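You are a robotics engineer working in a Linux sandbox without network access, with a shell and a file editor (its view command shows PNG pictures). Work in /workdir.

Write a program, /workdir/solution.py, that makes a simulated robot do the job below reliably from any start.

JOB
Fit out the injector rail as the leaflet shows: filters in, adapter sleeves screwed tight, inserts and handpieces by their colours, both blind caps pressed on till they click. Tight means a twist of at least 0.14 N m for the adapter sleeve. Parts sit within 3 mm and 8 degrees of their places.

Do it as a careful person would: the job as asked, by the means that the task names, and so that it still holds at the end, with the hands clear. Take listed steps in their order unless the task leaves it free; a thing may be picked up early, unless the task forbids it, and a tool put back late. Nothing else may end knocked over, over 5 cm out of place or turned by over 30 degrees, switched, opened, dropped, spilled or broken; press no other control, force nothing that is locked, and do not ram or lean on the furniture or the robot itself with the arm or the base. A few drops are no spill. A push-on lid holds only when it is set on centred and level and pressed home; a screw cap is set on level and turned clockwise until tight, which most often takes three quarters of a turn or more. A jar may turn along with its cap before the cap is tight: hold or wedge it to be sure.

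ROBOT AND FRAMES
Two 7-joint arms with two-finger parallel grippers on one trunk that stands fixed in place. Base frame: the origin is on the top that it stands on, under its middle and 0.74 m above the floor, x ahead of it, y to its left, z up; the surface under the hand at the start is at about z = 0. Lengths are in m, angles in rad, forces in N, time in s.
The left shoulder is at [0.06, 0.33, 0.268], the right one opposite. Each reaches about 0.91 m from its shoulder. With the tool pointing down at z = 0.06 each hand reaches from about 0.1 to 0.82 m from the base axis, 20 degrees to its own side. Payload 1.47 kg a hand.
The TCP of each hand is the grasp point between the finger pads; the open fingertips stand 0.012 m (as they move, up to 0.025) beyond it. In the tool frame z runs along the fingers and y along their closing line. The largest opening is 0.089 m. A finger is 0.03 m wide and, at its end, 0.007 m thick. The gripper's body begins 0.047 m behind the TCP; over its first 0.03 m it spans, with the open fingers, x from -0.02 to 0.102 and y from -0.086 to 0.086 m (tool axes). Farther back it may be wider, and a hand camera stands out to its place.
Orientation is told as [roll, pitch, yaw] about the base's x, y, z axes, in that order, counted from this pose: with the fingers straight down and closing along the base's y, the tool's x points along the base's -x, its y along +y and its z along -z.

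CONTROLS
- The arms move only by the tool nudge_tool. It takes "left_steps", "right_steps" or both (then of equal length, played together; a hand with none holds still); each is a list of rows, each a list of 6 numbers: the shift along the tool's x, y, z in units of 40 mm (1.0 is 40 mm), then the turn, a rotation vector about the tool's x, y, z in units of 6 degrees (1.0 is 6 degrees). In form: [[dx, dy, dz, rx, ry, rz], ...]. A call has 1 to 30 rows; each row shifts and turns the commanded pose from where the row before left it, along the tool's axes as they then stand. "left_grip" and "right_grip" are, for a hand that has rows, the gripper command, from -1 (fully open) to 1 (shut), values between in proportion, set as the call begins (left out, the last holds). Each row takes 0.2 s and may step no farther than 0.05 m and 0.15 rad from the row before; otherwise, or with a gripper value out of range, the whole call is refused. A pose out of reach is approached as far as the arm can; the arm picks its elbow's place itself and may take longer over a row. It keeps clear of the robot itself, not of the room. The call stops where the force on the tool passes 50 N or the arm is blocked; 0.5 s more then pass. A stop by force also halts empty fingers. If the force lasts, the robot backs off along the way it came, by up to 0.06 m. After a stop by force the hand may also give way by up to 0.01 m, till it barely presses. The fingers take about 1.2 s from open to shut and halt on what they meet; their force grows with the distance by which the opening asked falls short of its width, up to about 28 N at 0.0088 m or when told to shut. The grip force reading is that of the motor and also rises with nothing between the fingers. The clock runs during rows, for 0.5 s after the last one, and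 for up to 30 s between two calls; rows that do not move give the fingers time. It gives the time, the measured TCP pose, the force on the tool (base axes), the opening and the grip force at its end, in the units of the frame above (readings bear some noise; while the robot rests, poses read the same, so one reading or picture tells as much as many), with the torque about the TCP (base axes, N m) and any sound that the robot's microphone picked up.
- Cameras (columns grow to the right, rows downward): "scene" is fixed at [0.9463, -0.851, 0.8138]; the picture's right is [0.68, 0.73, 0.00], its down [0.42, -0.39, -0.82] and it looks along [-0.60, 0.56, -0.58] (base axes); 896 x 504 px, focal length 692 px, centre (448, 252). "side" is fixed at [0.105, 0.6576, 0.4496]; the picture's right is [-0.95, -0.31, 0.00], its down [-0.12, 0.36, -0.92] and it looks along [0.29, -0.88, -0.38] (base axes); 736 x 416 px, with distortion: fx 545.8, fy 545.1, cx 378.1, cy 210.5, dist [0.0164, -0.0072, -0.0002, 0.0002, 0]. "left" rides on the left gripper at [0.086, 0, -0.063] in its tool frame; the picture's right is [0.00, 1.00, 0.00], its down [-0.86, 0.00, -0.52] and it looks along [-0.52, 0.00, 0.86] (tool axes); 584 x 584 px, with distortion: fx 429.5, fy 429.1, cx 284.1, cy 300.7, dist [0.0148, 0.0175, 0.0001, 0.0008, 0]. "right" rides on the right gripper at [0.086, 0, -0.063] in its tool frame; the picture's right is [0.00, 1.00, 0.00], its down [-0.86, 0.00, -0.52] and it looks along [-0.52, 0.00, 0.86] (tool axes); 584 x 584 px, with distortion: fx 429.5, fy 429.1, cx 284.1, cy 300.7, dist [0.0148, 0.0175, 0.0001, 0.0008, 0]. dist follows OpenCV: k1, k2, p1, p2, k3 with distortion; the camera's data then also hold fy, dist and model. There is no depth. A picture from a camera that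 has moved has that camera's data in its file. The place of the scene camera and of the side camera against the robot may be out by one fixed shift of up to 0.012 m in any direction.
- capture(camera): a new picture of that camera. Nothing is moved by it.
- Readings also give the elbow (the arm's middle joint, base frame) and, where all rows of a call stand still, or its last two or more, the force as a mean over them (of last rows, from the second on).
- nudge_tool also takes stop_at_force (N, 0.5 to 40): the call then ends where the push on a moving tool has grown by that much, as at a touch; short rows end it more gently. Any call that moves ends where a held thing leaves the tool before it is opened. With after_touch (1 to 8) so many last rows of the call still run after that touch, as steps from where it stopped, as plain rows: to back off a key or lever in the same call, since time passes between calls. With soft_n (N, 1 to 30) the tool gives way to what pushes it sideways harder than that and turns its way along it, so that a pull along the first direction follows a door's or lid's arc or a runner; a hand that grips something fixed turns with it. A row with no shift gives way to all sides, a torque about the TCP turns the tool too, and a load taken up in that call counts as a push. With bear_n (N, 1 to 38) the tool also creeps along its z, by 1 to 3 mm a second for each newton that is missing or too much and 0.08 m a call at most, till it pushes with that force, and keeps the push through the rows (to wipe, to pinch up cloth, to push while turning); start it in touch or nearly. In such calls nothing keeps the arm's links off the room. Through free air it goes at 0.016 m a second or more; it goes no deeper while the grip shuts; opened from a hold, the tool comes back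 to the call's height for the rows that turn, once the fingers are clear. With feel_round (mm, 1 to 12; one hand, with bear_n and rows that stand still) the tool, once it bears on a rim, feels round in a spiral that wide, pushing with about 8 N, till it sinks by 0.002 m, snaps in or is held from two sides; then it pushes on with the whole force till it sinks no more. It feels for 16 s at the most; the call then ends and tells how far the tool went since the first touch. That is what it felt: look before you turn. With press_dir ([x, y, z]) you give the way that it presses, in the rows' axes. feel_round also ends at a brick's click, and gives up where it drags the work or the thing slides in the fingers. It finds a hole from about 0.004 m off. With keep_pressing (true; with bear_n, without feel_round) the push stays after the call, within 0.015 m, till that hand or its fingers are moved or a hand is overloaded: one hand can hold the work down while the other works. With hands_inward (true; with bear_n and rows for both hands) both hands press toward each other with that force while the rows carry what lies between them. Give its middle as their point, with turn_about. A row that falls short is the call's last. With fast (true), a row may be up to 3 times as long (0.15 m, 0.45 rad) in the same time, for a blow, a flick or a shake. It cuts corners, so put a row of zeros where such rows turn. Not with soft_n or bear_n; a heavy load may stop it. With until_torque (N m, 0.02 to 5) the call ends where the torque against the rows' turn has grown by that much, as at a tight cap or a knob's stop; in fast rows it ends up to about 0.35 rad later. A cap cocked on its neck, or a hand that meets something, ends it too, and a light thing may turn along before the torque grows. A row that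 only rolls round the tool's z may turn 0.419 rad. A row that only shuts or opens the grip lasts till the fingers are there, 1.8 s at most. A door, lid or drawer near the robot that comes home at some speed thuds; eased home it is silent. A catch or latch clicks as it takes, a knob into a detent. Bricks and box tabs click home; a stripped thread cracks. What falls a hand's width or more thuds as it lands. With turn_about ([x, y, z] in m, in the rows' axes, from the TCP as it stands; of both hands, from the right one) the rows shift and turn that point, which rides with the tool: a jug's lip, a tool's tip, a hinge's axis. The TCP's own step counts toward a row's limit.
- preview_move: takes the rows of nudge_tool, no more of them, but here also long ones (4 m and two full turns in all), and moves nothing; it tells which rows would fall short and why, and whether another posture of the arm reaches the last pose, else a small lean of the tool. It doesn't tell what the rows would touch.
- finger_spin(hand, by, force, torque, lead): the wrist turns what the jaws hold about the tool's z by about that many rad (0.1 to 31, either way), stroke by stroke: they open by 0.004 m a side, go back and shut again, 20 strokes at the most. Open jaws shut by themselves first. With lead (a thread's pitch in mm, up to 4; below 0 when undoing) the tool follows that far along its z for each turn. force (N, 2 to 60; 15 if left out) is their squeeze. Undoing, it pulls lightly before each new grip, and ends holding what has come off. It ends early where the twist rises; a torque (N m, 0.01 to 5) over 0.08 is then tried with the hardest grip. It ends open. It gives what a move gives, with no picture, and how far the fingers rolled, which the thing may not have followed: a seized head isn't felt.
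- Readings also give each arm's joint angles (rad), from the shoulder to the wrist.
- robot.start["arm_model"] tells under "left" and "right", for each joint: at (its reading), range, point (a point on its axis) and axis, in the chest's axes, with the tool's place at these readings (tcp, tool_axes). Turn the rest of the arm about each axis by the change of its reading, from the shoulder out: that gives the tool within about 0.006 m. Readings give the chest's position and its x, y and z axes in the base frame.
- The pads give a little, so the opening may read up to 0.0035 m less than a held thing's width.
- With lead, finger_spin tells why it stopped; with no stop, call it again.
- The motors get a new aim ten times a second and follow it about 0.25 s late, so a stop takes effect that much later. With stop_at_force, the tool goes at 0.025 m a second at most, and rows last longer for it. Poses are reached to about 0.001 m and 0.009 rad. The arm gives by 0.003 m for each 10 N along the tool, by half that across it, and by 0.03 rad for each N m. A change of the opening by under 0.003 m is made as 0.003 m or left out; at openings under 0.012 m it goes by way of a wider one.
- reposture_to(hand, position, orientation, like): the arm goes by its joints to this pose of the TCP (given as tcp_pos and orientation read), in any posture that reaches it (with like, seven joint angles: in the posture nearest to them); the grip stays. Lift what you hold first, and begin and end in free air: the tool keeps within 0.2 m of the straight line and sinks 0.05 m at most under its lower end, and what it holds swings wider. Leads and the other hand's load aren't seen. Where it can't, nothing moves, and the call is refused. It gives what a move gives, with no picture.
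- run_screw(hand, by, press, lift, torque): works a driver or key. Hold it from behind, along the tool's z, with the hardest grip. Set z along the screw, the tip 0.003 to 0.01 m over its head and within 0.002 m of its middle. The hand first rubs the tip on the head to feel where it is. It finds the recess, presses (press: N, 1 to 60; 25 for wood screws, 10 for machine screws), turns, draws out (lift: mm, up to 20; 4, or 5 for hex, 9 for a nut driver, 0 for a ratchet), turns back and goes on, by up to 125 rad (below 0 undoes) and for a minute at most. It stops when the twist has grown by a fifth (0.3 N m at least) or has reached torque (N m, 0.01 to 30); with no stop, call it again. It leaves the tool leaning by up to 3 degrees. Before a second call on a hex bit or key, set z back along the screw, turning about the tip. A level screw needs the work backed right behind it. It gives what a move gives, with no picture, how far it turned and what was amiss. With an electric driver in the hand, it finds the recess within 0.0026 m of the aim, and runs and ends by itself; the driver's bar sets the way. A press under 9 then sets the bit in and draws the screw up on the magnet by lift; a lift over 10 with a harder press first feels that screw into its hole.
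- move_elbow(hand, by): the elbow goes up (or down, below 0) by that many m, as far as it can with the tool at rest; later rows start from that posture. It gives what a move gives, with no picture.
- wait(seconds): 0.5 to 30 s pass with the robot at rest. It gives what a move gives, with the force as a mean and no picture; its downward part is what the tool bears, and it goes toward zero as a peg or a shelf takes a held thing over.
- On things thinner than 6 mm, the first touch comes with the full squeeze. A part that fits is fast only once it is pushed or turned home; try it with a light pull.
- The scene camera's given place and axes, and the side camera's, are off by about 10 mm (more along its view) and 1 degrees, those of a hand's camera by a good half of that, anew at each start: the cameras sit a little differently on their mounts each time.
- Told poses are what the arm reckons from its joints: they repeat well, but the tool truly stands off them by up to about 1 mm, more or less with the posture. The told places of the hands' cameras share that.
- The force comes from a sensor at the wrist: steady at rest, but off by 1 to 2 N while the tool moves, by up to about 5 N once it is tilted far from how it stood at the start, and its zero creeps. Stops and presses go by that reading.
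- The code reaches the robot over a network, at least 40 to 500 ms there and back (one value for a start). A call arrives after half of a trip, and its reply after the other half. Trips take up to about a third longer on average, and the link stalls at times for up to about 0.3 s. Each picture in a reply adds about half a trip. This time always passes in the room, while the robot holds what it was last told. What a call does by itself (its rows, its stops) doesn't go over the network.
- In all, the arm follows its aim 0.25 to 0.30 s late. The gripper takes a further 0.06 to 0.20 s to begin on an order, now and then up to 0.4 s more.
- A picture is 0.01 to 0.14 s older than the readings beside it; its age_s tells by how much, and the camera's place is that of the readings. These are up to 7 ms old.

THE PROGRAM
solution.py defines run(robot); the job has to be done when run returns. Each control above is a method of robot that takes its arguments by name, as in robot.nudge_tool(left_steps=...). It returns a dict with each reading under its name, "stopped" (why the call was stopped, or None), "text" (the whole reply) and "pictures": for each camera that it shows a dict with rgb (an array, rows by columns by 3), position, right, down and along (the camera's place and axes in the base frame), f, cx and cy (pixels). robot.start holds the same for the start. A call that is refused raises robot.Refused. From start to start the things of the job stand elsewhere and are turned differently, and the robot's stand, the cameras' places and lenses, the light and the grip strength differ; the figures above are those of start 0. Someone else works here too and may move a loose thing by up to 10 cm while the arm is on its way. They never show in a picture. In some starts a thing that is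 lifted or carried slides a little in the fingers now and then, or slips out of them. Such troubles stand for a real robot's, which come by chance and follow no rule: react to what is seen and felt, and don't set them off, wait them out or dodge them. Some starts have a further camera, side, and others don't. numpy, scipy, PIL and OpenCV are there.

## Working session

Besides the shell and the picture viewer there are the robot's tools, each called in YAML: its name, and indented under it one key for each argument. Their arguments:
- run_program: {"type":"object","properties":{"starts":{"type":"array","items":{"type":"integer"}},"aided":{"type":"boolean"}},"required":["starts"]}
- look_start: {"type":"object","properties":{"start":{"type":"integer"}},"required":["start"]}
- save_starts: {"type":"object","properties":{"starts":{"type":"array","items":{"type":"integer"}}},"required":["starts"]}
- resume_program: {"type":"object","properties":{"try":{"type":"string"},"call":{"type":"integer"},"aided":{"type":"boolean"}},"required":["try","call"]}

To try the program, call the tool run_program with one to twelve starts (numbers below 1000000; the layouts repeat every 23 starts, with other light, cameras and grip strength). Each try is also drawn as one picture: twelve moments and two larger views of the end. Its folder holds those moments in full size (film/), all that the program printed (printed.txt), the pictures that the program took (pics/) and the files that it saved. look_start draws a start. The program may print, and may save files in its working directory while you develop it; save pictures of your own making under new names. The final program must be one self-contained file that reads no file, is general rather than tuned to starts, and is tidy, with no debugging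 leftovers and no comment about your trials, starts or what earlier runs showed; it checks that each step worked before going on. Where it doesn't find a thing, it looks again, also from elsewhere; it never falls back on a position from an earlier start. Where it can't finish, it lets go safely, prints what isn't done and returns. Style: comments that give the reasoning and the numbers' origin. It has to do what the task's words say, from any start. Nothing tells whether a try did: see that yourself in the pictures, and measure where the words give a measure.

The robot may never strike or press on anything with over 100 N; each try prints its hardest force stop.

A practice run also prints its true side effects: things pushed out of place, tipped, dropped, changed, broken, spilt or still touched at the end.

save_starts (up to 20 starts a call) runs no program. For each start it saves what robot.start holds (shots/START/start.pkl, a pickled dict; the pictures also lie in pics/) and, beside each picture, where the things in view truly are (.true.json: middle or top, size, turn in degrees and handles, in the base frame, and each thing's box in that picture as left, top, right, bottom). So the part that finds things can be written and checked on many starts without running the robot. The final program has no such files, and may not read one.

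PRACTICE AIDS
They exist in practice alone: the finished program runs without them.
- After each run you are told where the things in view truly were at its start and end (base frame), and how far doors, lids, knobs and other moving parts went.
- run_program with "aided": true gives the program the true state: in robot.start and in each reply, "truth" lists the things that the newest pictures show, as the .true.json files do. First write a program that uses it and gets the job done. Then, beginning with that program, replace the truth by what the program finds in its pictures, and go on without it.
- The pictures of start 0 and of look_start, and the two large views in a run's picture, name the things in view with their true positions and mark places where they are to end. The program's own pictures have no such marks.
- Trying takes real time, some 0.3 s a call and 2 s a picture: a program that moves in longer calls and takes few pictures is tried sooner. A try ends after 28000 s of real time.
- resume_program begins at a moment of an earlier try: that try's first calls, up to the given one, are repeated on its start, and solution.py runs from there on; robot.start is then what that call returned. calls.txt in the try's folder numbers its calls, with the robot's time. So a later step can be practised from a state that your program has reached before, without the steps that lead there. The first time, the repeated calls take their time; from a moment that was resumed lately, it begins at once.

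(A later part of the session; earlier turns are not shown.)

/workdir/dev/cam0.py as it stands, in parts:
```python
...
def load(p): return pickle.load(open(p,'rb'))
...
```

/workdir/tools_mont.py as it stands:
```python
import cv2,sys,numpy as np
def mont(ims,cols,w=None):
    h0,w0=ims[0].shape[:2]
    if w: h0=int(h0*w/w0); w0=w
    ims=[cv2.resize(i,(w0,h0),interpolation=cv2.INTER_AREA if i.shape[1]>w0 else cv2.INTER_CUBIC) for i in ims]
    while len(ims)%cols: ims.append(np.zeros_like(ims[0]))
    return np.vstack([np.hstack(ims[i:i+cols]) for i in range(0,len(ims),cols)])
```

View /workdir/tmp/m0.png

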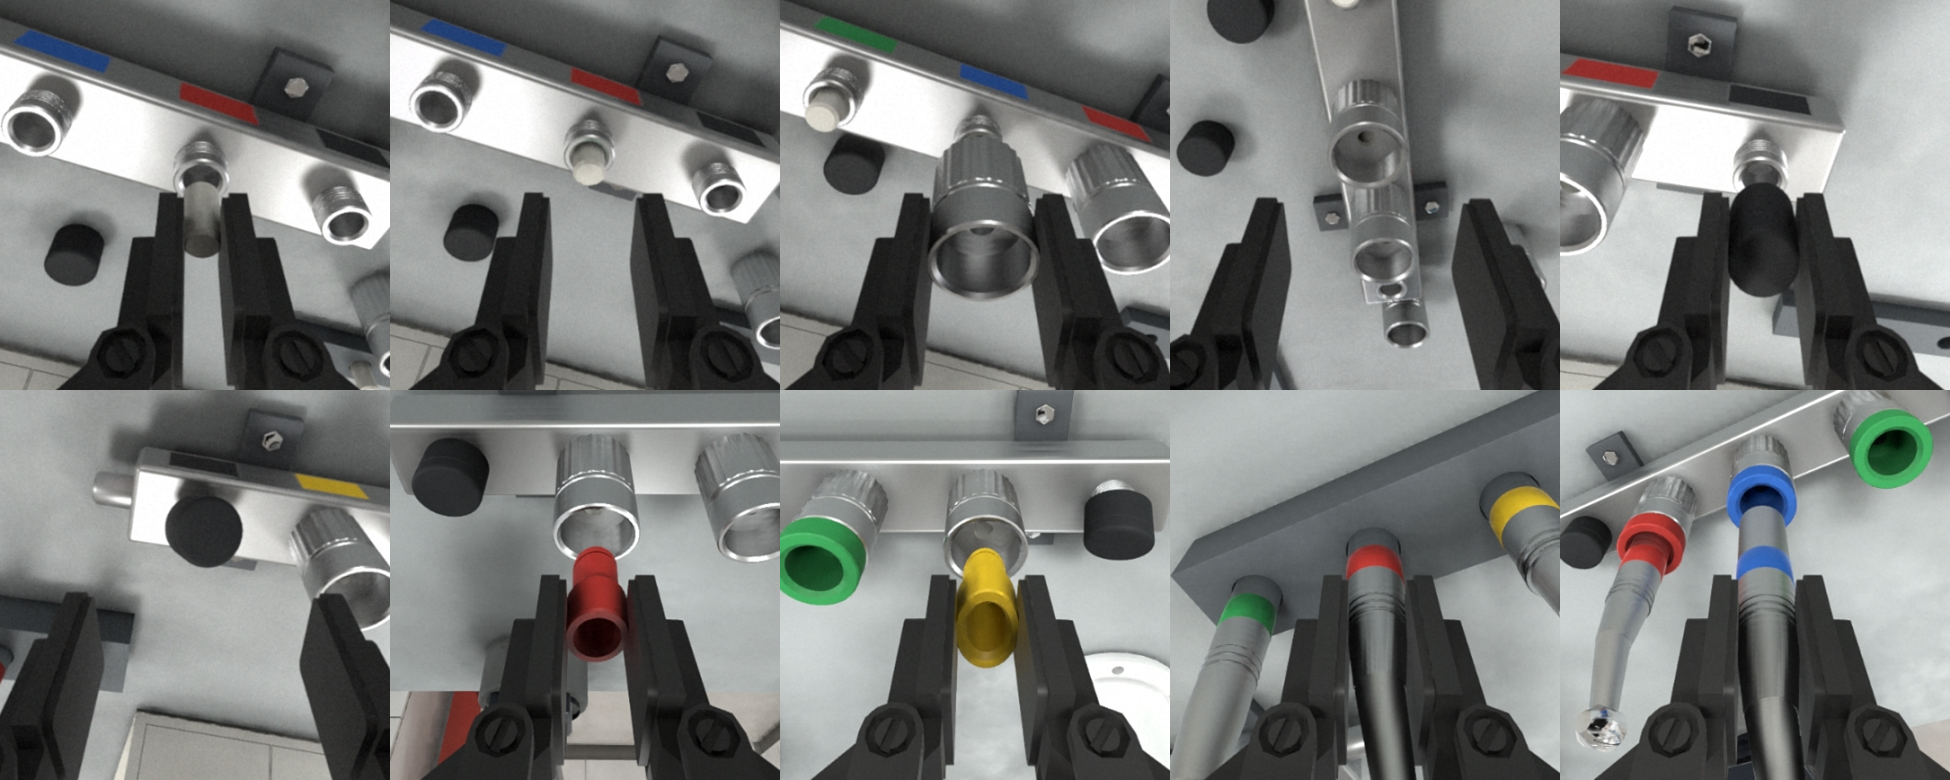

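View /workdir/runs/008_start0/film.png

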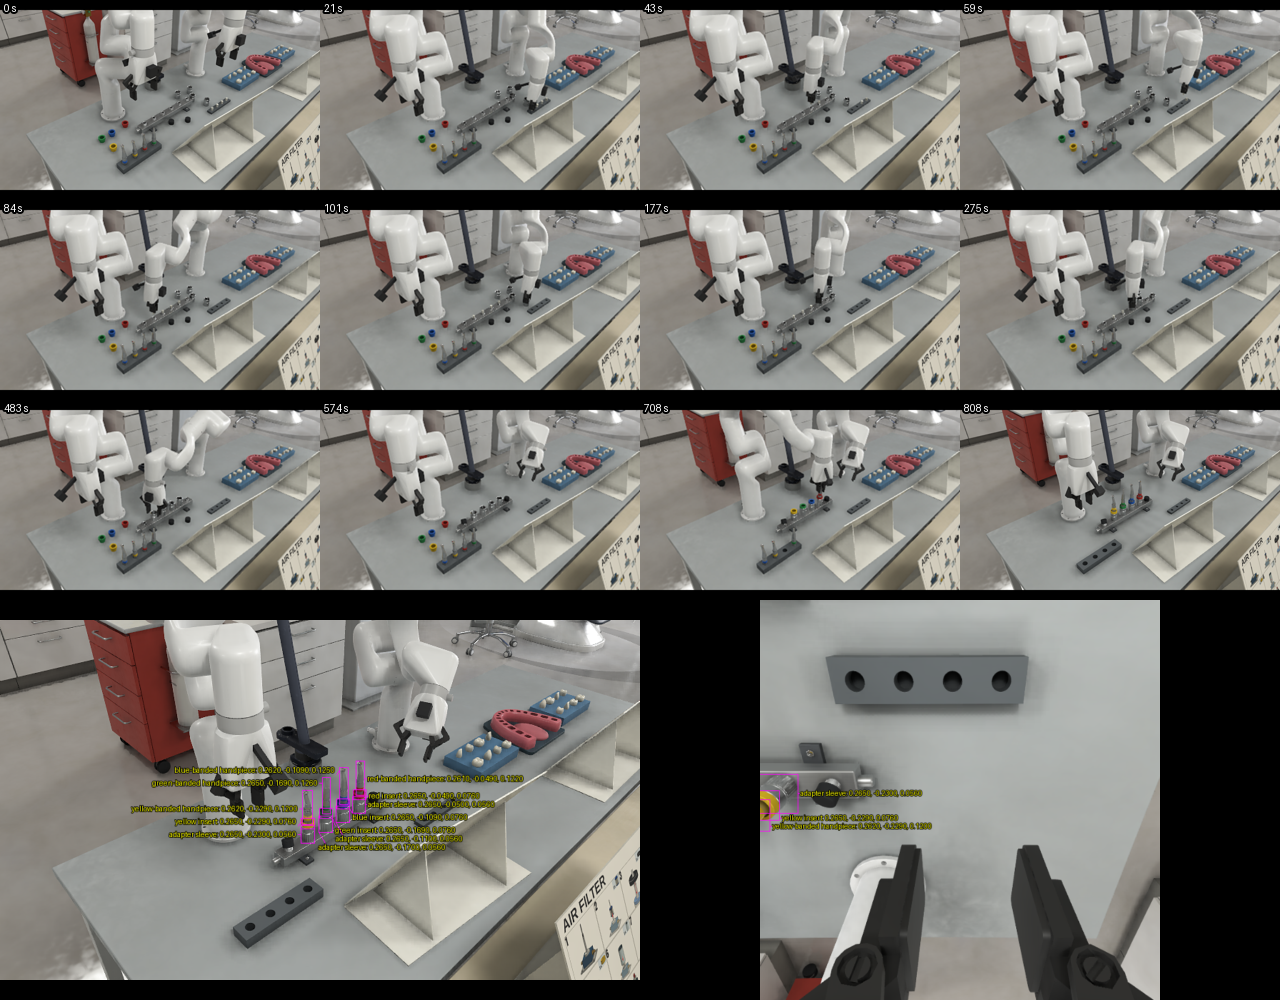

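```bash
cd /workdir && ls . dev runs shots tmp | head -150 && cat dev/lib1.py && cat dev/cam0.py
```

```text
.:
dev
pics
runs
shots
solution.py
start0
tmp
tools_mont.py

dev:
ba1.py
cam0.py
e1.py
e2.py
e3.py
e4.py
e5.py
e6.py
fing1.py
lib0.py
lib1.py

runs:
003_start0
004_start0
005_start0
006_start0
007_start0
008_start0

shots:
0
1
10
11
12
13
14
15
16
17
18
19
2
20
21
22
23
24
3
4
46
5
6
7
8
9

tmp:
ba1.npy
d0.npy
m0.png
m1.png
import numpy as np, cv2, pickle, time, os
from scipy.spatial.transform import Rotation as Rot
np.set_printoptions(precision=4, suppress=True, linewidth=160)
R0=np.diag([-1.,1,-1])
A_=np.radians(31.16); C0=np.c_[[0,1,0],[-np.cos(A_),0,-np.sin(A_)],[-np.sin(A_),0,np.cos(A_)]]
def ori(rpy): return Rot.from_euler('xyz',rpy).as_matrix()@R0
def rpy(R): return [float(a) for a in Rot.from_matrix(R@R0).as_euler('xyz')]
def down(yaw,pitch=0,roll=0): return Rot.from_euler('z',yaw).as_matrix()@Rot.from_euler('xy',[roll,pitch]).as_matrix()@R0
LOG=[]
class Arm:
    def __init__(s,robot,side):
        s.r=robot; s.side=side; s.take(robot.start); s.cp=s.p.copy(); s.cR=s.R.copy(); s.S=np.array([0.06,0.33 if side=='left' else -0.33,0])
    def take(s,d):
        s.d=d; s.p=np.array(d[s.side+'_tcp_pos']); s.R=ori(d[s.side+'_orientation'])
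        s.w=d[s.side+'_width']; s.f=np.array(d[s.side+'_contact_force']); s.t=np.array(d[s.side+'_wrist_torque']); s.q=np.array(d[s.side+'_joint angles'])
        return d
    def rows(s,p,R,step=0.04,turn=0.14):
        p0=s.cp; Ra=s.cR
        rv=Rot.from_matrix(Ra.T@R).as_rotvec(); d=np.array(p)-p0
        n=max(1,int(np.ceil(max(np.linalg.norm(d)/step,np.linalg.norm(rv)/turn))))
        s.cp=np.array(p,float); s.cR=R
        return [[*map(float,(Ra@Rot.from_rotvec(rv*i/n).as_matrix()).T@d/n/0.04),*map(float,rv/n/np.radians(6))] for i in range(n)]
    def nudge(s,rows,grip=None,**k):
        a={s.side+'_steps':rows}
        if grip is not None: a[s.side+'_grip']=float(grip)
        d=s.take(s.r.nudge_tool(**a,**k))
        if d['stopped']: s.cp=s.p.copy()
        return d
    def go(s,p,R=None,grip=None,step=0.04,**k):
        rows=s.rows(p,s.cR if R is None else R,step)
        for i in range(0,len(rows),30): d=s.nudge(rows[i:i+30],grip,**k)
        return d
    def open(s,w): return s.nudge([[0]*6],grip=np.clip(1-2*w/0.0889,-1,1))
    def swing(s,p,yaw,pitch=0):
        """Cartesian move that keeps the wrist joint off its stops."""
        az=lambda p:np.arctan2(p[1]-s.S[1],p[0]-s.S[0])
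        x=-s.cR[:,0]; y0=np.arctan2(-s.cR[0,1],s.cR[1,1]); p0=s.cp.copy(); t0=-np.arcsin(x[2])
        s0=(y0-az(p0)+0.2)%(2*np.pi)-0.2 if (s.q[6]>0)==(s.side=='right') else (y0-az(p0)-0.2)%(2*np.pi)+0.2
        s1=(yaw-az(p))%(2*np.pi); n=int(max(np.linalg.norm(p-p0)/0.035,(abs(s1-s0)+abs(az(p)-az(p0)))/0.12,abs(pitch-t0)/0.08))+1
        rows=[]
        for i in range(1,n+1):
            pi=p0+(np.array(p)-p0)*i/n; rows+=s.rows(pi,down(az(pi)+s0+(s1-s0)*i/n,t0+(pitch-t0)*i/n),0.049,0.149)
        for i in range(0,len(rows),30): d=s.nudge(rows[i:i+30])
    def home(s):
        s.go([*s.cp[:2],0.36]); sg=1 if s.side=='left' else -1
        p=s.S+[0.30,0,0.34]; s.take(s.r.reposture_to(hand=s.side,position=list(map(float,p)),orientation=rpy(down(np.pi/2)),like=[0,-0.5,0,2.2,0,1.4,-sg*1.57])); s.cp=p; s.cR=down(np.pi/2)
    def show(s,tag=''):
        print(tag,'t',s.d['clock'],'p',s.p,'w',s.w,'g',s.d[s.side+'_grip_force'],'F',s.f,'T',s.t,'q7',s.q[6],(s.d['stopped'] or '')[:90],s.d.get('sound',''))
    def snap(s,name):
        d=s.r.capture(camera=s.side); pic=d['pictures'][s.side]
        LOG.append(dict(name=name,side=s.side,pic=pic,p=s.p,R=s.R,cp=s.cp.copy(),cR=s.cR.copy(),w=s.w,q=s.q,truth=d.get('truth')))
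        Rt=np.c_[pic['right'],pic['down'],pic['along']]@C0.T; pt=pic['position']-Rt@[0.086,0,-0.063]
        print(name,s.side,'tcp-cmd',np.round(s.cR.T@(s.p-s.cp)*1e3,1),'cam-cmd',np.round(s.cR.T@(pt-s.cp)*1e3,1),np.round(Rot.from_matrix(s.cR.T@Rt).as_rotvec()*1e3,1),'q',np.round(s.q,1))
        return d
def dump(): pickle.dump(LOG,open('log.pkl','wb'))
import sys
def quiet(): sys.stdout=open('out.txt','w',buffering=1)
def tip(w): return 0.012+np.sqrt(0.055**2-(w/2-0.009)**2)-0.04204
def repost(A,p,yaw,pit=0):
    az=np.arctan2(p[1]-A.S[1],p[0]-A.S[0]); s=(yaw-az)%(2*np.pi); sg=1 if A.side=='left' else -1
    A.take(A.r.reposture_to(hand=A.side,position=list(map(float,p)),orientation=rpy(down(yaw,pit)),like=[float(-sg*az),-0.2,0,2.4,0,0.9,float(sg*(s-np.pi))])); A.cp=np.array(p,float); A.cR=down(yaw,pit)
def V(*a): return np.array(a,float)
import sys; sys.path.insert(0,'/workdir/dev'); sys.path.insert(0,'/workdir')
from lib0 import *
from tools_mont import mont
from scipy.optimize import least_squares
from scipy import ndimage as ndi
A_=np.radians(31.16); C0=np.c_[[0,1,0],[-np.cos(A_),0,-np.sin(A_)],[-np.sin(A_),0,np.cos(A_)]]
class Cam:
    def __init__(s,pic,delta=np.zeros(6)):
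        s.pic=pic; s.rgb=pic['rgb']; s.C=np.c_[pic['right'],pic['down'],pic['along']]; s.C=Rot.from_matrix(s.C).as_matrix(); s.P=np.array(pic['position'],float)
        s.K=np.array([[pic['f'],0,pic['cx']],[0,pic.get('fy',pic['f']),pic['cy']],[0,0,1]]); s.D=np.array(pic.get('dist',np.zeros(5)),float); s.set(delta)
    def set(s,delta):
        s.pos=s.P+s.C@delta[:3]; s.R=s.C@Rot.from_rotvec(delta[3:]).as_matrix(); return s
    def proj(s,X):
        c=(np.asarray(X,float)-s.pos)@s.R; x=c[...,0]/c[...,2]; y=c[...,1]/c[...,2]; r2=x*x+y*y; k1,k2,p1,p2,k3=s.D
        g=1+k1*r2+k2*r2*r2+k3*r2**3
        return np.stack([s.K[0,0]*(x*g+2*p1*x*y+p2*(r2+2*x*x))+s.K[0,2], s.K[1,1]*(y*g+p1*(r2+2*y*y)+2*p2*x*y)+s.K[1,2]],-1)
    def ray(s,uv):
        n=cv2.undistortPoints(np.asarray(uv,float).reshape(-1,1,2),s.K,s.D).reshape(-1,2)
        return np.c_[n,np.ones(len(n))]@s.R.T
    def onz(s,uv,z):
        r=s.ray(uv); return s.pos+r*((z-s.pos[2])/r[:,2])[:,None]
def load(p): return pickle.load(open(p,'rb'))
def circ(c,r,n=48,a0=0,a1=2*np.pi):
    a=np.linspace(a0,a1,n,endpoint=False)
    return np.array(c)+r*np.c_[np.cos(a),np.sin(a),0*a], np.c_[np.sin(a),-np.cos(a),0*a]
def seg(a,b,n=10,m=0.12):
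    a=np.array(a,float);b=np.array(b,float); t=np.linspace(m,1-m,n)[:,None]
    return a+(b-a)*t, np.tile((b-a)/np.linalg.norm(b-a),(n,1))
def normals(cam,X,T):
    u=cam.proj(X); t=cam.proj(X+1e-4*T)-u; t/=np.linalg.norm(t,axis=1)[:,None]+1e-12
    return u,np.c_[-t[:,1],t[:,0]]
def search(img,u,n,reach,pol=0,step=0.5):
    s=np.arange(-reach-1,reach+1.01,step); t=np.c_[n[:,1],-n[:,0]]
    prof=0
    for k in (-1.5,0,1.5):
        P=u[:,None]+s[None,:,None]*n[:,None]+k*t[:,None]
        prof=prof+ndi.map_coordinates(img,[P[...,1],P[...,0]],order=1,mode='nearest')/3
    g=ndi.gaussian_filter1d(prof,1.2,axis=1,order=1)/step
    g=np.abs(g) if np.isscalar(pol) and pol==0 else g*np.reshape(pol,(-1,1))
    gi=g[:,1:-1]*((g[:,1:-1]>=g[:,:-2])&(g[:,1:-1]>=g[:,2:]))
    k=np.argmax(gi*np.exp(-0.5*(s[1:-1]/reach)**2),axis=1)+1; i=np.arange(len(u))
    a,b,c=g[i,k-1],g[i,k],g[i,k+1]; off=s[k]+step*np.clip(0.5*(a-c)/(a-2*b+c-1e-9),-1,1)
    ok=(u>4).all(1)&(u<579).all(1)&(gi[i,k-1]>0)
    return u+off[:,None]*n, b*ok
def hullmask(u,tol=0.15):
    h=cv2.convexHull(u.astype(np.float32))
    return np.array([abs(cv2.pointPolygonTest(h,(float(p[0]),float(p[1])),True))<tol for p in u])
def cyl(cam,c,r,z0,z1,n=48):
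    a,ta=circ([c[0],c[1],z0],r,n); b,tb=circ([c[0],c[1],z1],r,n)
    d=cam.pos[:2]-np.array(c[:2]); D=np.linalg.norm(d); th=np.arctan2(d[1],d[0]); w=np.arccos(min(1,r/D))
    X=[a,b];T=[ta,tb]
    for sg in (-1,1):
        p=np.array(c[:2])+r*np.array([np.cos(th+sg*w),np.sin(th+sg*w)]); x,t=seg([*p,z0],[*p,z1],8); X.append(x);T.append(t)
    return np.vstack(X),np.vstack(T)
def draw(cam,pts,scale=2,col=(0,0,255),im=None):
    if im is None: im=cv2.resize(cam.rgb[...,::-1],None,fx=scale,fy=scale,interpolation=cv2.INTER_CUBIC)
    for p in pts:
        if np.all(np.abs(p)<2000): cv2.circle(im,(int((p[0]+.5)*scale*16-8),int((p[1]+.5)*scale*16-8)),12,col,-1,cv2.LINE_AA,4)
    return im
```

```bash
cd /workdir && cat dev/lib0.py dev/fing1.py dev/e4.py dev/e6.py; cat tools_mont.py
```

```text
import numpy as np, cv2, pickle, time, os
from scipy.spatial.transform import Rotation as Rot
np.set_printoptions(precision=4, suppress=True, linewidth=160)
R0=np.diag([-1.,1,-1])
def ori(rpy): return Rot.from_euler('xyz',rpy).as_matrix()@R0
def down(yaw,pitch=0,roll=0): return Rot.from_euler('z',yaw).as_matrix()@Rot.from_euler('xy',[roll,pitch]).as_matrix()@R0
class Arm:
    def __init__(s,robot,side):
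        s.r=robot; s.side=side; s.take(robot.start)
    def take(s,d):
        s.d=d; s.p=np.array(d[s.side+'_tcp_pos']); s.R=ori(d[s.side+'_orientation'])
        s.w=d[s.side+'_width']; s.f=np.array(d[s.side+'_contact_force']); s.t=np.array(d[s.side+'_wrist_torque']); s.q=np.array(d[s.side+'_joint angles'])
        return d
    def rows(s,p,R,step=0.04,turn=0.14,p0=None,Ra=None):
        p0=s.p if p0 is None else p0; Ra=s.R if Ra is None else Ra
        rv=Rot.from_matrix(Ra.T@R).as_rotvec(); d=np.array(p)-p0
        n=max(1,int(np.ceil(max(np.linalg.norm(d)/step,np.linalg.norm(rv)/turn))))
        out=[]
        for i in range(n):
            Ri=Ra@Rot.from_rotvec(rv*i/n).as_matrix()
            out.append([*map(float,Ri.T@d/n/0.04),*map(float,rv/n/np.radians(6))])
        return out
    def nudge(s,rows,grip=None,**k):
        a={s.side+'_steps':rows}
        if grip is not None: a[s.side+'_grip']=float(grip)
        return s.take(s.r.nudge_tool(**a,**k))
    def go(s,p,R=None,grip=None,step=0.04,**k):
        R=s.R if R is None else R
        rows=s.rows(p,R,step)
        for i in range(0,len(rows),30):
            d=s.nudge(rows[i:i+30],grip,**k)
        return d
    def show(s,tag=''):
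        print(tag,'t',s.d['clock'],'p',s.p,'rpy',s.d[s.side+'_orientation'],'w',s.w,'F',s.f,'T',s.t,'q',s.q,'stop',s.d['stopped'],'pics',list(s.d.get('pictures',{})))
    def snap(s,name):
        d=s.take(s.r.capture(camera=s.side)) if False else s.r.capture(camera=s.side)
        pic=d['pictures'][s.side]
        cv2.imwrite(name+'.png',pic['rgb'][...,::-1])
        pickle.dump(dict(pic=pic,d={k:v for k,v in d.items() if k!='pictures'},p=s.p,R=s.R,w=s.w,q=s.q),open(name+'.pkl','wb'))
        return d
class Kin:
    def __init__(s,start,side):
        m=start['arm_model'][side]; o=np.array(start['chest position'])
        s.q0=np.array(m['at']); s.pt=np.array(m['point'])+o; s.ax=np.array(m['axis']); s.ax/=np.linalg.norm(s.ax,axis=1)[:,None]
        s.tcp=np.array(m['tcp'])+o; s.R=Rot.from_matrix(np.array(m['tool_axes']).T).as_matrix(); s.lim=np.array(m['range'])
    def fk(s,q):
        R=np.eye(3); t=np.zeros(3); P=[];A=[]
        for i in range(7):
            P.append(R@s.pt[i]+t); A.append(R@s.ax[i]); Ri=cv2.Rodrigues(s.ax[i]*(q[i]-s.q0[i]))[0]
            t=t+R@(s.pt[i]-Ri@s.pt[i]); R=R@Ri
        return R@s.tcp+t,R@s.R,np.array(P),np.array(A)
    def ik(s,p,R,q,n=60):
        q=np.array(q,float)
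        for _ in range(n):
            pp,RR,P,A=s.fk(q); e=np.r_[p-pp,0.3*Rot.from_matrix(R@RR.T).as_rotvec(),-0.1*q[2]]
            J=np.vstack([np.cross(A,pp-P).T,0.3*A.T,0.1*np.eye(7)[2]])
            dq=np.linalg.solve(J.T@J+1e-5*np.eye(7),J.T@e); q=np.clip(q+dq*min(1,0.4/np.abs(dq).max()),s.lim[:,0],s.lim[:,1])
            if np.abs(e).max()<1e-5: return q,True
        return q,False
def longrows(p0,R0_,poses):
    out=[]
    for p,R in poses:
        out.append([*map(float,R0_.T@(np.array(p)-p0)/0.04),*map(float,Rot.from_matrix(R0_.T@R).as_rotvec()/np.radians(6))]); p0,R0_=np.array(p),R
    return out
def rpy(R): return [float(a) for a in Rot.from_matrix(R@R0).as_euler('xyz')]
from cam0 import *
D=[load(f'/workdir/runs/004_start0/v{i:02d}.pkl') for i in (0,1,2,3,4,10,14)]
delta=np.load('/workdir/tmp/ba1.npy')[:6]
def toolcam(pic,delta):
    c=Cam(pic); c.C=C0; c.P=np.array([0.086,0,-0.063]); return c.set(delta)
P=dict(a=0.016,t=0.0065,tip=0.012,e=0.001,b=0.015,c=0.008,d=0.012,t2=0.0145,y0=0.,dw=0.,rz=0.,rx=0.)
names=list(P)
def model(x,w):
    p=dict(zip(names,x)); z=p['tip']+np.sqrt(0.055**2-(w/2-0.009)**2)-0.04204; h=w/2+p['dw']; out=[]
    for s in (-1,1):
        L=[((p['a'],h+0.002,z),(p['a'],h+p['t'],z),5,0.2),((p['a'],h+p['t'],z),(p['a'],h+p['t'],z-0.014),12,0.1)]
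        if w>0.03: L+=[((p['b'],h,z-p['e']),(-p['b'],h,z-p['e']),16,0.12),((-p['b'],h,z-p['e']),(-p['b'],h,z-0.03),16,0.1)]
        if w<0.05: L+=[((p['c'],h+0.009,z-p['d']),(p['c'],h+p['t2'],z-p['d']),5,0.15),((p['c'],h+p['t2'],z-p['d']),(p['c'],h+p['t2'],z-p['d']-0.018),12,0.1)]
        for A,B,n,m in L:
            X,T=seg(np.array(A)*[1,s,1],np.array(B)*[1,s,1],n,m); out.append((X+[0,p['y0'],0],T))
    Rm=Rot.from_rotvec([p['rx'],0,p['rz']]).as_matrix()
    return np.vstack([o[0] for o in out])@Rm.T,np.vstack([o[1] for o in out])
x=np.array(list(P.values())); x0=x.copy(); cams=[toolcam(d['pic'],delta) for d in D]
for reach in (9,5,3,2,2):
    M=[]
    for c,d in zip(cams,D):
        X,T=model(x,d['w']); u,n=normals(c,X,T); q,s=search(c.rgb.mean(2),u,n,reach); M.append((q,n,s>12))
    f=lambda x:np.concatenate([(((c.proj(model(x,d['w'])[0])-q)*n).sum(1))[ok] for c,d,(q,n,ok) in zip(cams,D,M)]+[(x-x0)*100])
    r=least_squares(f,x,loss='soft_l1',f_scale=0.3,x_scale=1e-3); x=r.x
    print({k:round(v*1000,2) for k,v in zip(names,x.tolist())},np.median(abs(r.fun)))
for c,d,(q,n,ok) in zip(cams,D,M):
    e=((c.proj(model(x,d['w'])[0])-q)*n).sum(1)[ok]; print(d['w'],np.round(np.std(e),2),np.round(np.median(abs(e)),2))
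cv2.imwrite('/workdir/tmp/m0.png',mont([draw(cams[i],cams[i].proj(model(x,D[i]['w'])[0]))[700:] for i in (0,2,3,4)],2,800))
def run(robot):
    L=Arm(robot,'left'); R=Arm(robot,'right')
    L.home(); R.home(); D=np.radians
    for A,sg in ((L,1),(R,-1)):
        for (x,y,z,yaw,pit) in [(0.36,0.38,0.30,90,20),(0.30,0.10,0.30,10 if sg>0 else -10,20),(0.28,0.0,0.30,180,20),(0.28,0.45,0.30,180,20)]:
            A.swing(np.array([x,sg*y,z]),D(yaw),D(pit)); A.snap('survey')
        A.swing(np.array([0.30,sg*0.05,0.25]),D(0 if sg>0 else -20),D(25))
        for w in (0.065,0.045,0.03,0.0889): A.open(w); A.snap('finger')
        for (x,y,z,yaw,pit) in [(0.26,-0.14,0.20,-10,0),(0.26,-0.13,0.10,-10,0),(0.26,-0.12,0.10,-10,-22),(0.27,-0.12,0.10,-10,20),(0.26,-0.12,0.10,-45,0),(0.26,-0.14,0.10,-100,0),(0.26,-0.14,0.10,180,0),(0.26,-0.14,0.10,110,-10),(0.26,-0.14,0.10,110,20)]:
            if sg>0: yaw=-yaw
            A.swing(np.array([x,y,z]),D(yaw),D(pit)); A.snap('rail')
        A.swing(np.array([0.27,-0.14,0.2]),D(180)); A.swing(np.array([0.36,sg*0.36,0.3]),D(180))
    # one hand seen by the other
    L.swing(np.array([0.33,0.05,0.22]),D(0)); 
    R.swing(np.array([0.30,-0.20,0.26]),D(90),D(-55)); R.snap('hand')
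    L.swing(np.array([0.33,0.05,0.22]),D(90)); R.snap('hand')
    L.open(0.03); L.swing(np.array([0.33,0.05,0.22]),D(180)); R.snap('hand')
    dump()
def run(robot):
    quiet()
    L=Arm(robot,'left'); R=Arm(robot,'right'); D=np.radians
    ports=[V(0.2648,-0.1392+0.06*(2.5-k)) for k in range(6)]
    def extra(A):
        e=[l for l in A.d['text'].split('\n') if not l.startswith(('left','right','chest','clock','stopped'))]
        if e: print(e,[k for k in A.d if not k.startswith(('left','right','chest'))])
    def touch(A,z,f=4,step=0.004):
        A.go([*A.cp[:2],z],step=step,stop_at_force=f); A.show('touch'); extra(A)
    def bear(A,f,n=5,**k):
        A.nudge([[0]*6]*n,bear_n=f,**k); A.show(f'bear{f}'); extra(A); A.cp=A.p.copy()
    for k,(x,y),yaw in ((3,(0.184,0.025),110),(4,(0.259,0.065),0)):
        L.swing(V(x,y,0.14),D(yaw)); L.open(0.05); L.go([x,y,0.09]); L.snap('s_hover')
        L.go([x,y,0.028+0.0245]); L.open(0); L.show('grip'); L.go([x,y,0.16]); L.snap('s_lift')
        repost(L,V(*ports[k],0.17),D(20)); L.go([*ports[k],0.115]); L.snap('s_port'); touch(L,0.08); bear(L,6)
        L.take(robot.finger_spin(hand='left',by=30.0,force=15,torque=0.22,lead=1.5)); L.show('spin'); extra(L)
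        L.cp=L.p.copy(); L.cR=L.R.copy(); L.open(0.05); L.go([*L.cp[:2],0.14]); L.snap('s_done')
    for k,(x,y) in ((0,(0.3614,-0.0844)),(5,(0.3176,-0.1584))):
        repost(L,V(x,y,0.18),D(100 if k==0 else 180)); L.open(0.045); L.go([x,y,0.07]); L.snap('c_hover')
        L.go([x,y,0.005+0.0245]); L.open(0); L.show('grip'); L.go([x,y,0.14]); L.snap('c_lift')
        repost(L,V(*ports[k],0.18),D(10)); L.go([*ports[k],0.095]); L.snap('c_port'); touch(L,0.05)
        for f in (8,16,24,32): bear(L,f)
        L.snap('c_on'); L.open(0.045); L.go([*ports[k],0.095]); L.open(0.0); L.go([*ports[k],0.085]); touch(L,0.06); bear(L,35,8); L.go([*ports[k],0.14]); L.open(0.06); L.snap('c_done')
    repost(L,V(0.30,0.12,0.2),D(90)); L.swing(V(0.30,0.12,0.16),D(-70),D(-45))
    for k,(x,y),tilt in ((1,(0.183,-0.343),-15),(2,(0.192,-0.426),-8),(3,(0.194,-0.481),0),(4,(0.272,-0.473),0)):
        az=np.arctan2(y+0.33,x-0.06); yaw=az+np.pi+(-0.35 if k==1 else 0); Rt=down(yaw,D(tilt)); back=-Rt[:,2]*0.0245
        repost(R,V(x+0.06,y,0.2),yaw,D(tilt)); R.open(0.05); R.go(V(x,y,0.06)+back); R.snap('i_hover')
        R.go(V(x,y,0.017)+back); R.open(0); R.show('grip'); R.go(V(x,y,0.1)+back); R.snap('i_lift'); R.go(V(x+0.06,y,0.2))
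        repost(R,V(*ports[k],0.22),D(180),D(tilt)); back=-R.cR[:,2]*0.0245; R.go(V(*ports[k],0.108)+back); R.snap('i_port'); touch(R,0.09)
        for f in (8,16,24): bear(R,f)
        L.snap('side'); R.open(0.05); R.go([*R.cp[:2],0.18]); R.snap('i_done')
    for k,y in ((1,-0.389),(2,-0.493),(3,-0.337),(4,-0.441)):
        x=0.385; repost(R,V(x,y,0.24),D(-25 if k in(2,4) else 25) if 0 else D(155)); R.open(0.036); R.go([x,y,0.16]); R.snap('h_hover')
        touch(R,0.058+0.025,4,0.01); R.open(0); R.show('grip'); R.snap('h_grip'); R.go([x,y,0.13],stop_at_force=20); R.show('pull'); R.go([x,y,0.29]); R.snap('h_lift')
        R.swing(V(*ports[k],0.29),D(155)); R.go([*ports[k],0.18]); R.snap('h_port'); touch(R,0.12)
        for f in (8,16): bear(R,f)
        L.snap('side'); R.open(0.036); R.go([*R.cp[:2],0.28]); R.snap('h_done')
    repost(R,V(0.35,-0.45,0.3),D(180)); L.snap('side')
    dump()
import cv2,sys,numpy as np
def mont(ims,cols,w=None):
    h0,w0=ims[0].shape[:2]
    if w: h0=int(h0*w/w0); w0=w
    ims=[cv2.resize(i,(w0,h0),interpolation=cv2.INTER_AREA if i.shape[1]>w0 else cv2.INTER_CUBIC) for i in ims]
    while len(ims)%cols: ims.append(np.zeros_like(ims[0]))
    return np.vstack([np.hstack(ims[i:i+cols]) for i in range(0,len(ims),cols)])
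```

View /workdir/start0/pics/000_scene.png

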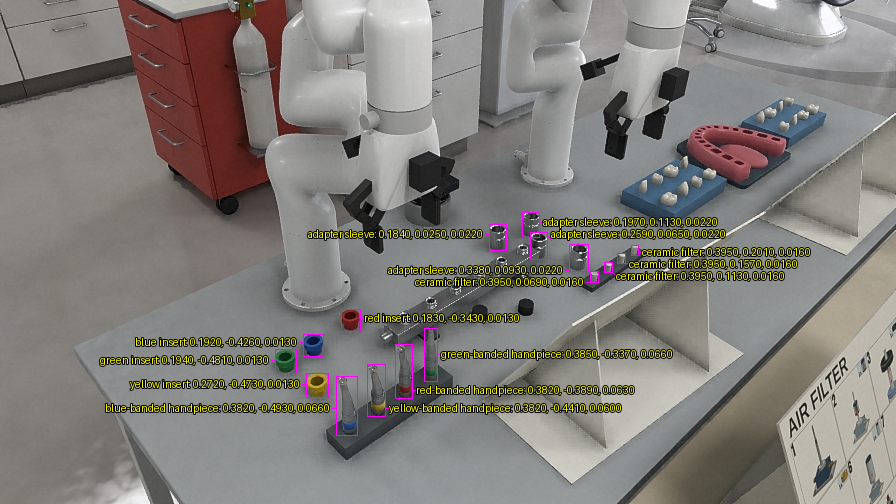

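```bash
cd /workdir && cat > dev/show.py <<'E'
import sys; sys.path.insert(0,'/workdir/dev')
from cam0 import *
L=load(sys.argv[1]); 
if len(sys.argv)==2: print([(i,l['name'],l['side'][0]) for i,l in enumerate(L)]); sys.exit()
idx=eval(sys.argv[2]); cols=int(sys.argv[3]); w=int(sys.argv[4])
ims=[]
for i in idx:
    im=L[i]['pic']['rgb'][...,::-1].copy(); cv2.putText(im,f"{i} {L[i]['name']}",(5,20),0,0.7,(0,255,255),2); ims.append(im)
cv2.imwrite('/workdir/tmp/m0.png',mont(ims,cols,w))
E
python3 dev/show.py runs/006_start0/log.pkl; python3 dev/show.py runs/007_start0/log.pkl;python3 dev/show.py runs/008_start0/log.pkl; python3 dev/show.py runs/006_start0/log.pkl "[0,1,2,3,17,18,19,20,8]" 3 520
```

```text
[(0, 'survey', 'l'), (1, 'survey', 'l'), (2, 'survey', 'l'), (3, 'survey', 'l'), (4, 'finger', 'l'), (5, 'finger', 'l'), (6, 'finger', 'l'), (7, 'finger', 'l'), (8, 'rail', 'l'), (9, 'rail', 'l'), (10, 'rail', 'l'), (11, 'rail', 'l'), (12, 'rail', 'l'), (13, 'rail', 'l'), (14, 'rail', 'l'), (15, 'rail', 'l'), (16, 'rail', 'l'), (17, 'survey', 'r'), (18, 'survey', 'r'), (19, 'survey', 'r'), (20, 'survey', 'r'), (21, 'finger', 'r'), (22, 'finger', 'r'), (23, 'finger', 'r'), (24, 'finger', 'r'), (25, 'rail', 'r'), (26, 'rail', 'r'), (27, 'rail', 'r'), (28, 'rail', 'r'), (29, 'rail', 'r'), (30, 'rail', 'r'), (31, 'rail', 'r'), (32, 'rail', 'r'), (33, 'rail', 'r'), (34, 'hand', 'r'), (35, 'hand', 'r'), (36, 'hand', 'r')]
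[(0, 'f_hover', 'l'), (1, 'f_grip', 'l'), (2, 'f_lift', 'l'), (3, 'f_port', 'l'), (4, 'f_in', 'l'), (5, 'f_done', 'l'), (6, 'f_hover', 'l'), (7, 'f_grip', 'l'), (8, 'f_lift', 'l'), (9, 'f_port', 'l'), (10, 'f_in', 'l'), (11, 'f_done', 'l'), (12, 'f_hover', 'l'), (13, 'f_grip', 'l'), (14, 'f_lift', 'l'), (15, 'f_port', 'l'), (16, 'f_in', 'l'), (17, 'f_done', 'l'), (18, 'f_hover', 'l'), (19, 'f_grip', 'l'), (20, 'f_lift', 'l'), (21, 'f_port', 'l'), (22, 'f_in', 'l'), (23, 'f_done', 'l'), (24, 's_hover', 'l'), (25, 's_grip', 'l'), (26, 's_lift', 'l'), (27, 's_port', 'l'), (28, 's_on', 'l'), (29, 's_done', 'l'), (30, 's_hover', 'l'), (31, 's_grip', 'l'), (32, 's_lift', 'l'), (33, 's_port', 'l'), (34, 's_on', 'l'), (35, 's_done', 'l')]
[(0, 's_hover', 'l'), (1, 's_lift', 'l'), (2, 's_port', 'l'), (3, 's_done', 'l'), (4, 's_hover', 'l'), (5, 's_lift', 'l'), (6, 's_port', 'l'), (7, 's_done', 'l'), (8, 'c_hover', 'l'), (9, 'c_lift', 'l'), (10, 'c_port', 'l'), (11, 'c_on', 'l'), (12, 'c_done', 'l'), (13, 'c_hover', 'l'), (14, 'c_lift', 'l'), (15, 'c_port', 'l'), (16, 'c_on', 'l'), (17, 'c_done', 'l'), (18, 'i_hover', 'r'), (19, 'i_lift', 'r'), (20, 'i_port', 'r'), (21, 'side', 'l'), (22, 'i_done', 'r'), (23, 'i_hover', 'r'), (24, 'i_lift', 'r'), (25, 'i_port', 'r'), (26, 'side', 'l'), (27, 'i_done', 'r'), (28, 'i_hover', 'r'), (29, 'i_lift', 'r'), (30, 'i_port', 'r'), (31, 'side', 'l'), (32, 'i_done', 'r'), (33, 'i_hover', 'r'), (34, 'i_lift', 'r'), (35, 'i_port', 'r'), (36, 'side', 'l'), (37, 'i_done', 'r'), (38, 'h_hover', 'r'), (39, 'h_grip', 'r'), (40, 'h_lift', 'r'), (41, 'h_port', 'r'), (42, 'side', 'l'), (43, 'h_done', 'r'), (44, 'h_hover', 'r'), (45, 'h_grip', 'r'), (46, 'h_lift', 'r'), (47, 'h_port', 'r'), (48, 'side', 'l'), (49, 'h_done', 'r'), (50, 'h_hover', 'r'), (51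, 'h_grip', 'r'), (52, 'h_lift', 'r'), (53, 'h_port', 'r'), (54, 'side', 'l'), (55, 'h_done', 'r'), (56, 'h_hover', 'r'), (57, 'h_grip', 'r'), (58, 'h_lift', 'r'), (59, 'h_port', 'r'), (60, 'side', 'l'), (61, 'h_done', 'r'), (62, 'side', 'l')]
```

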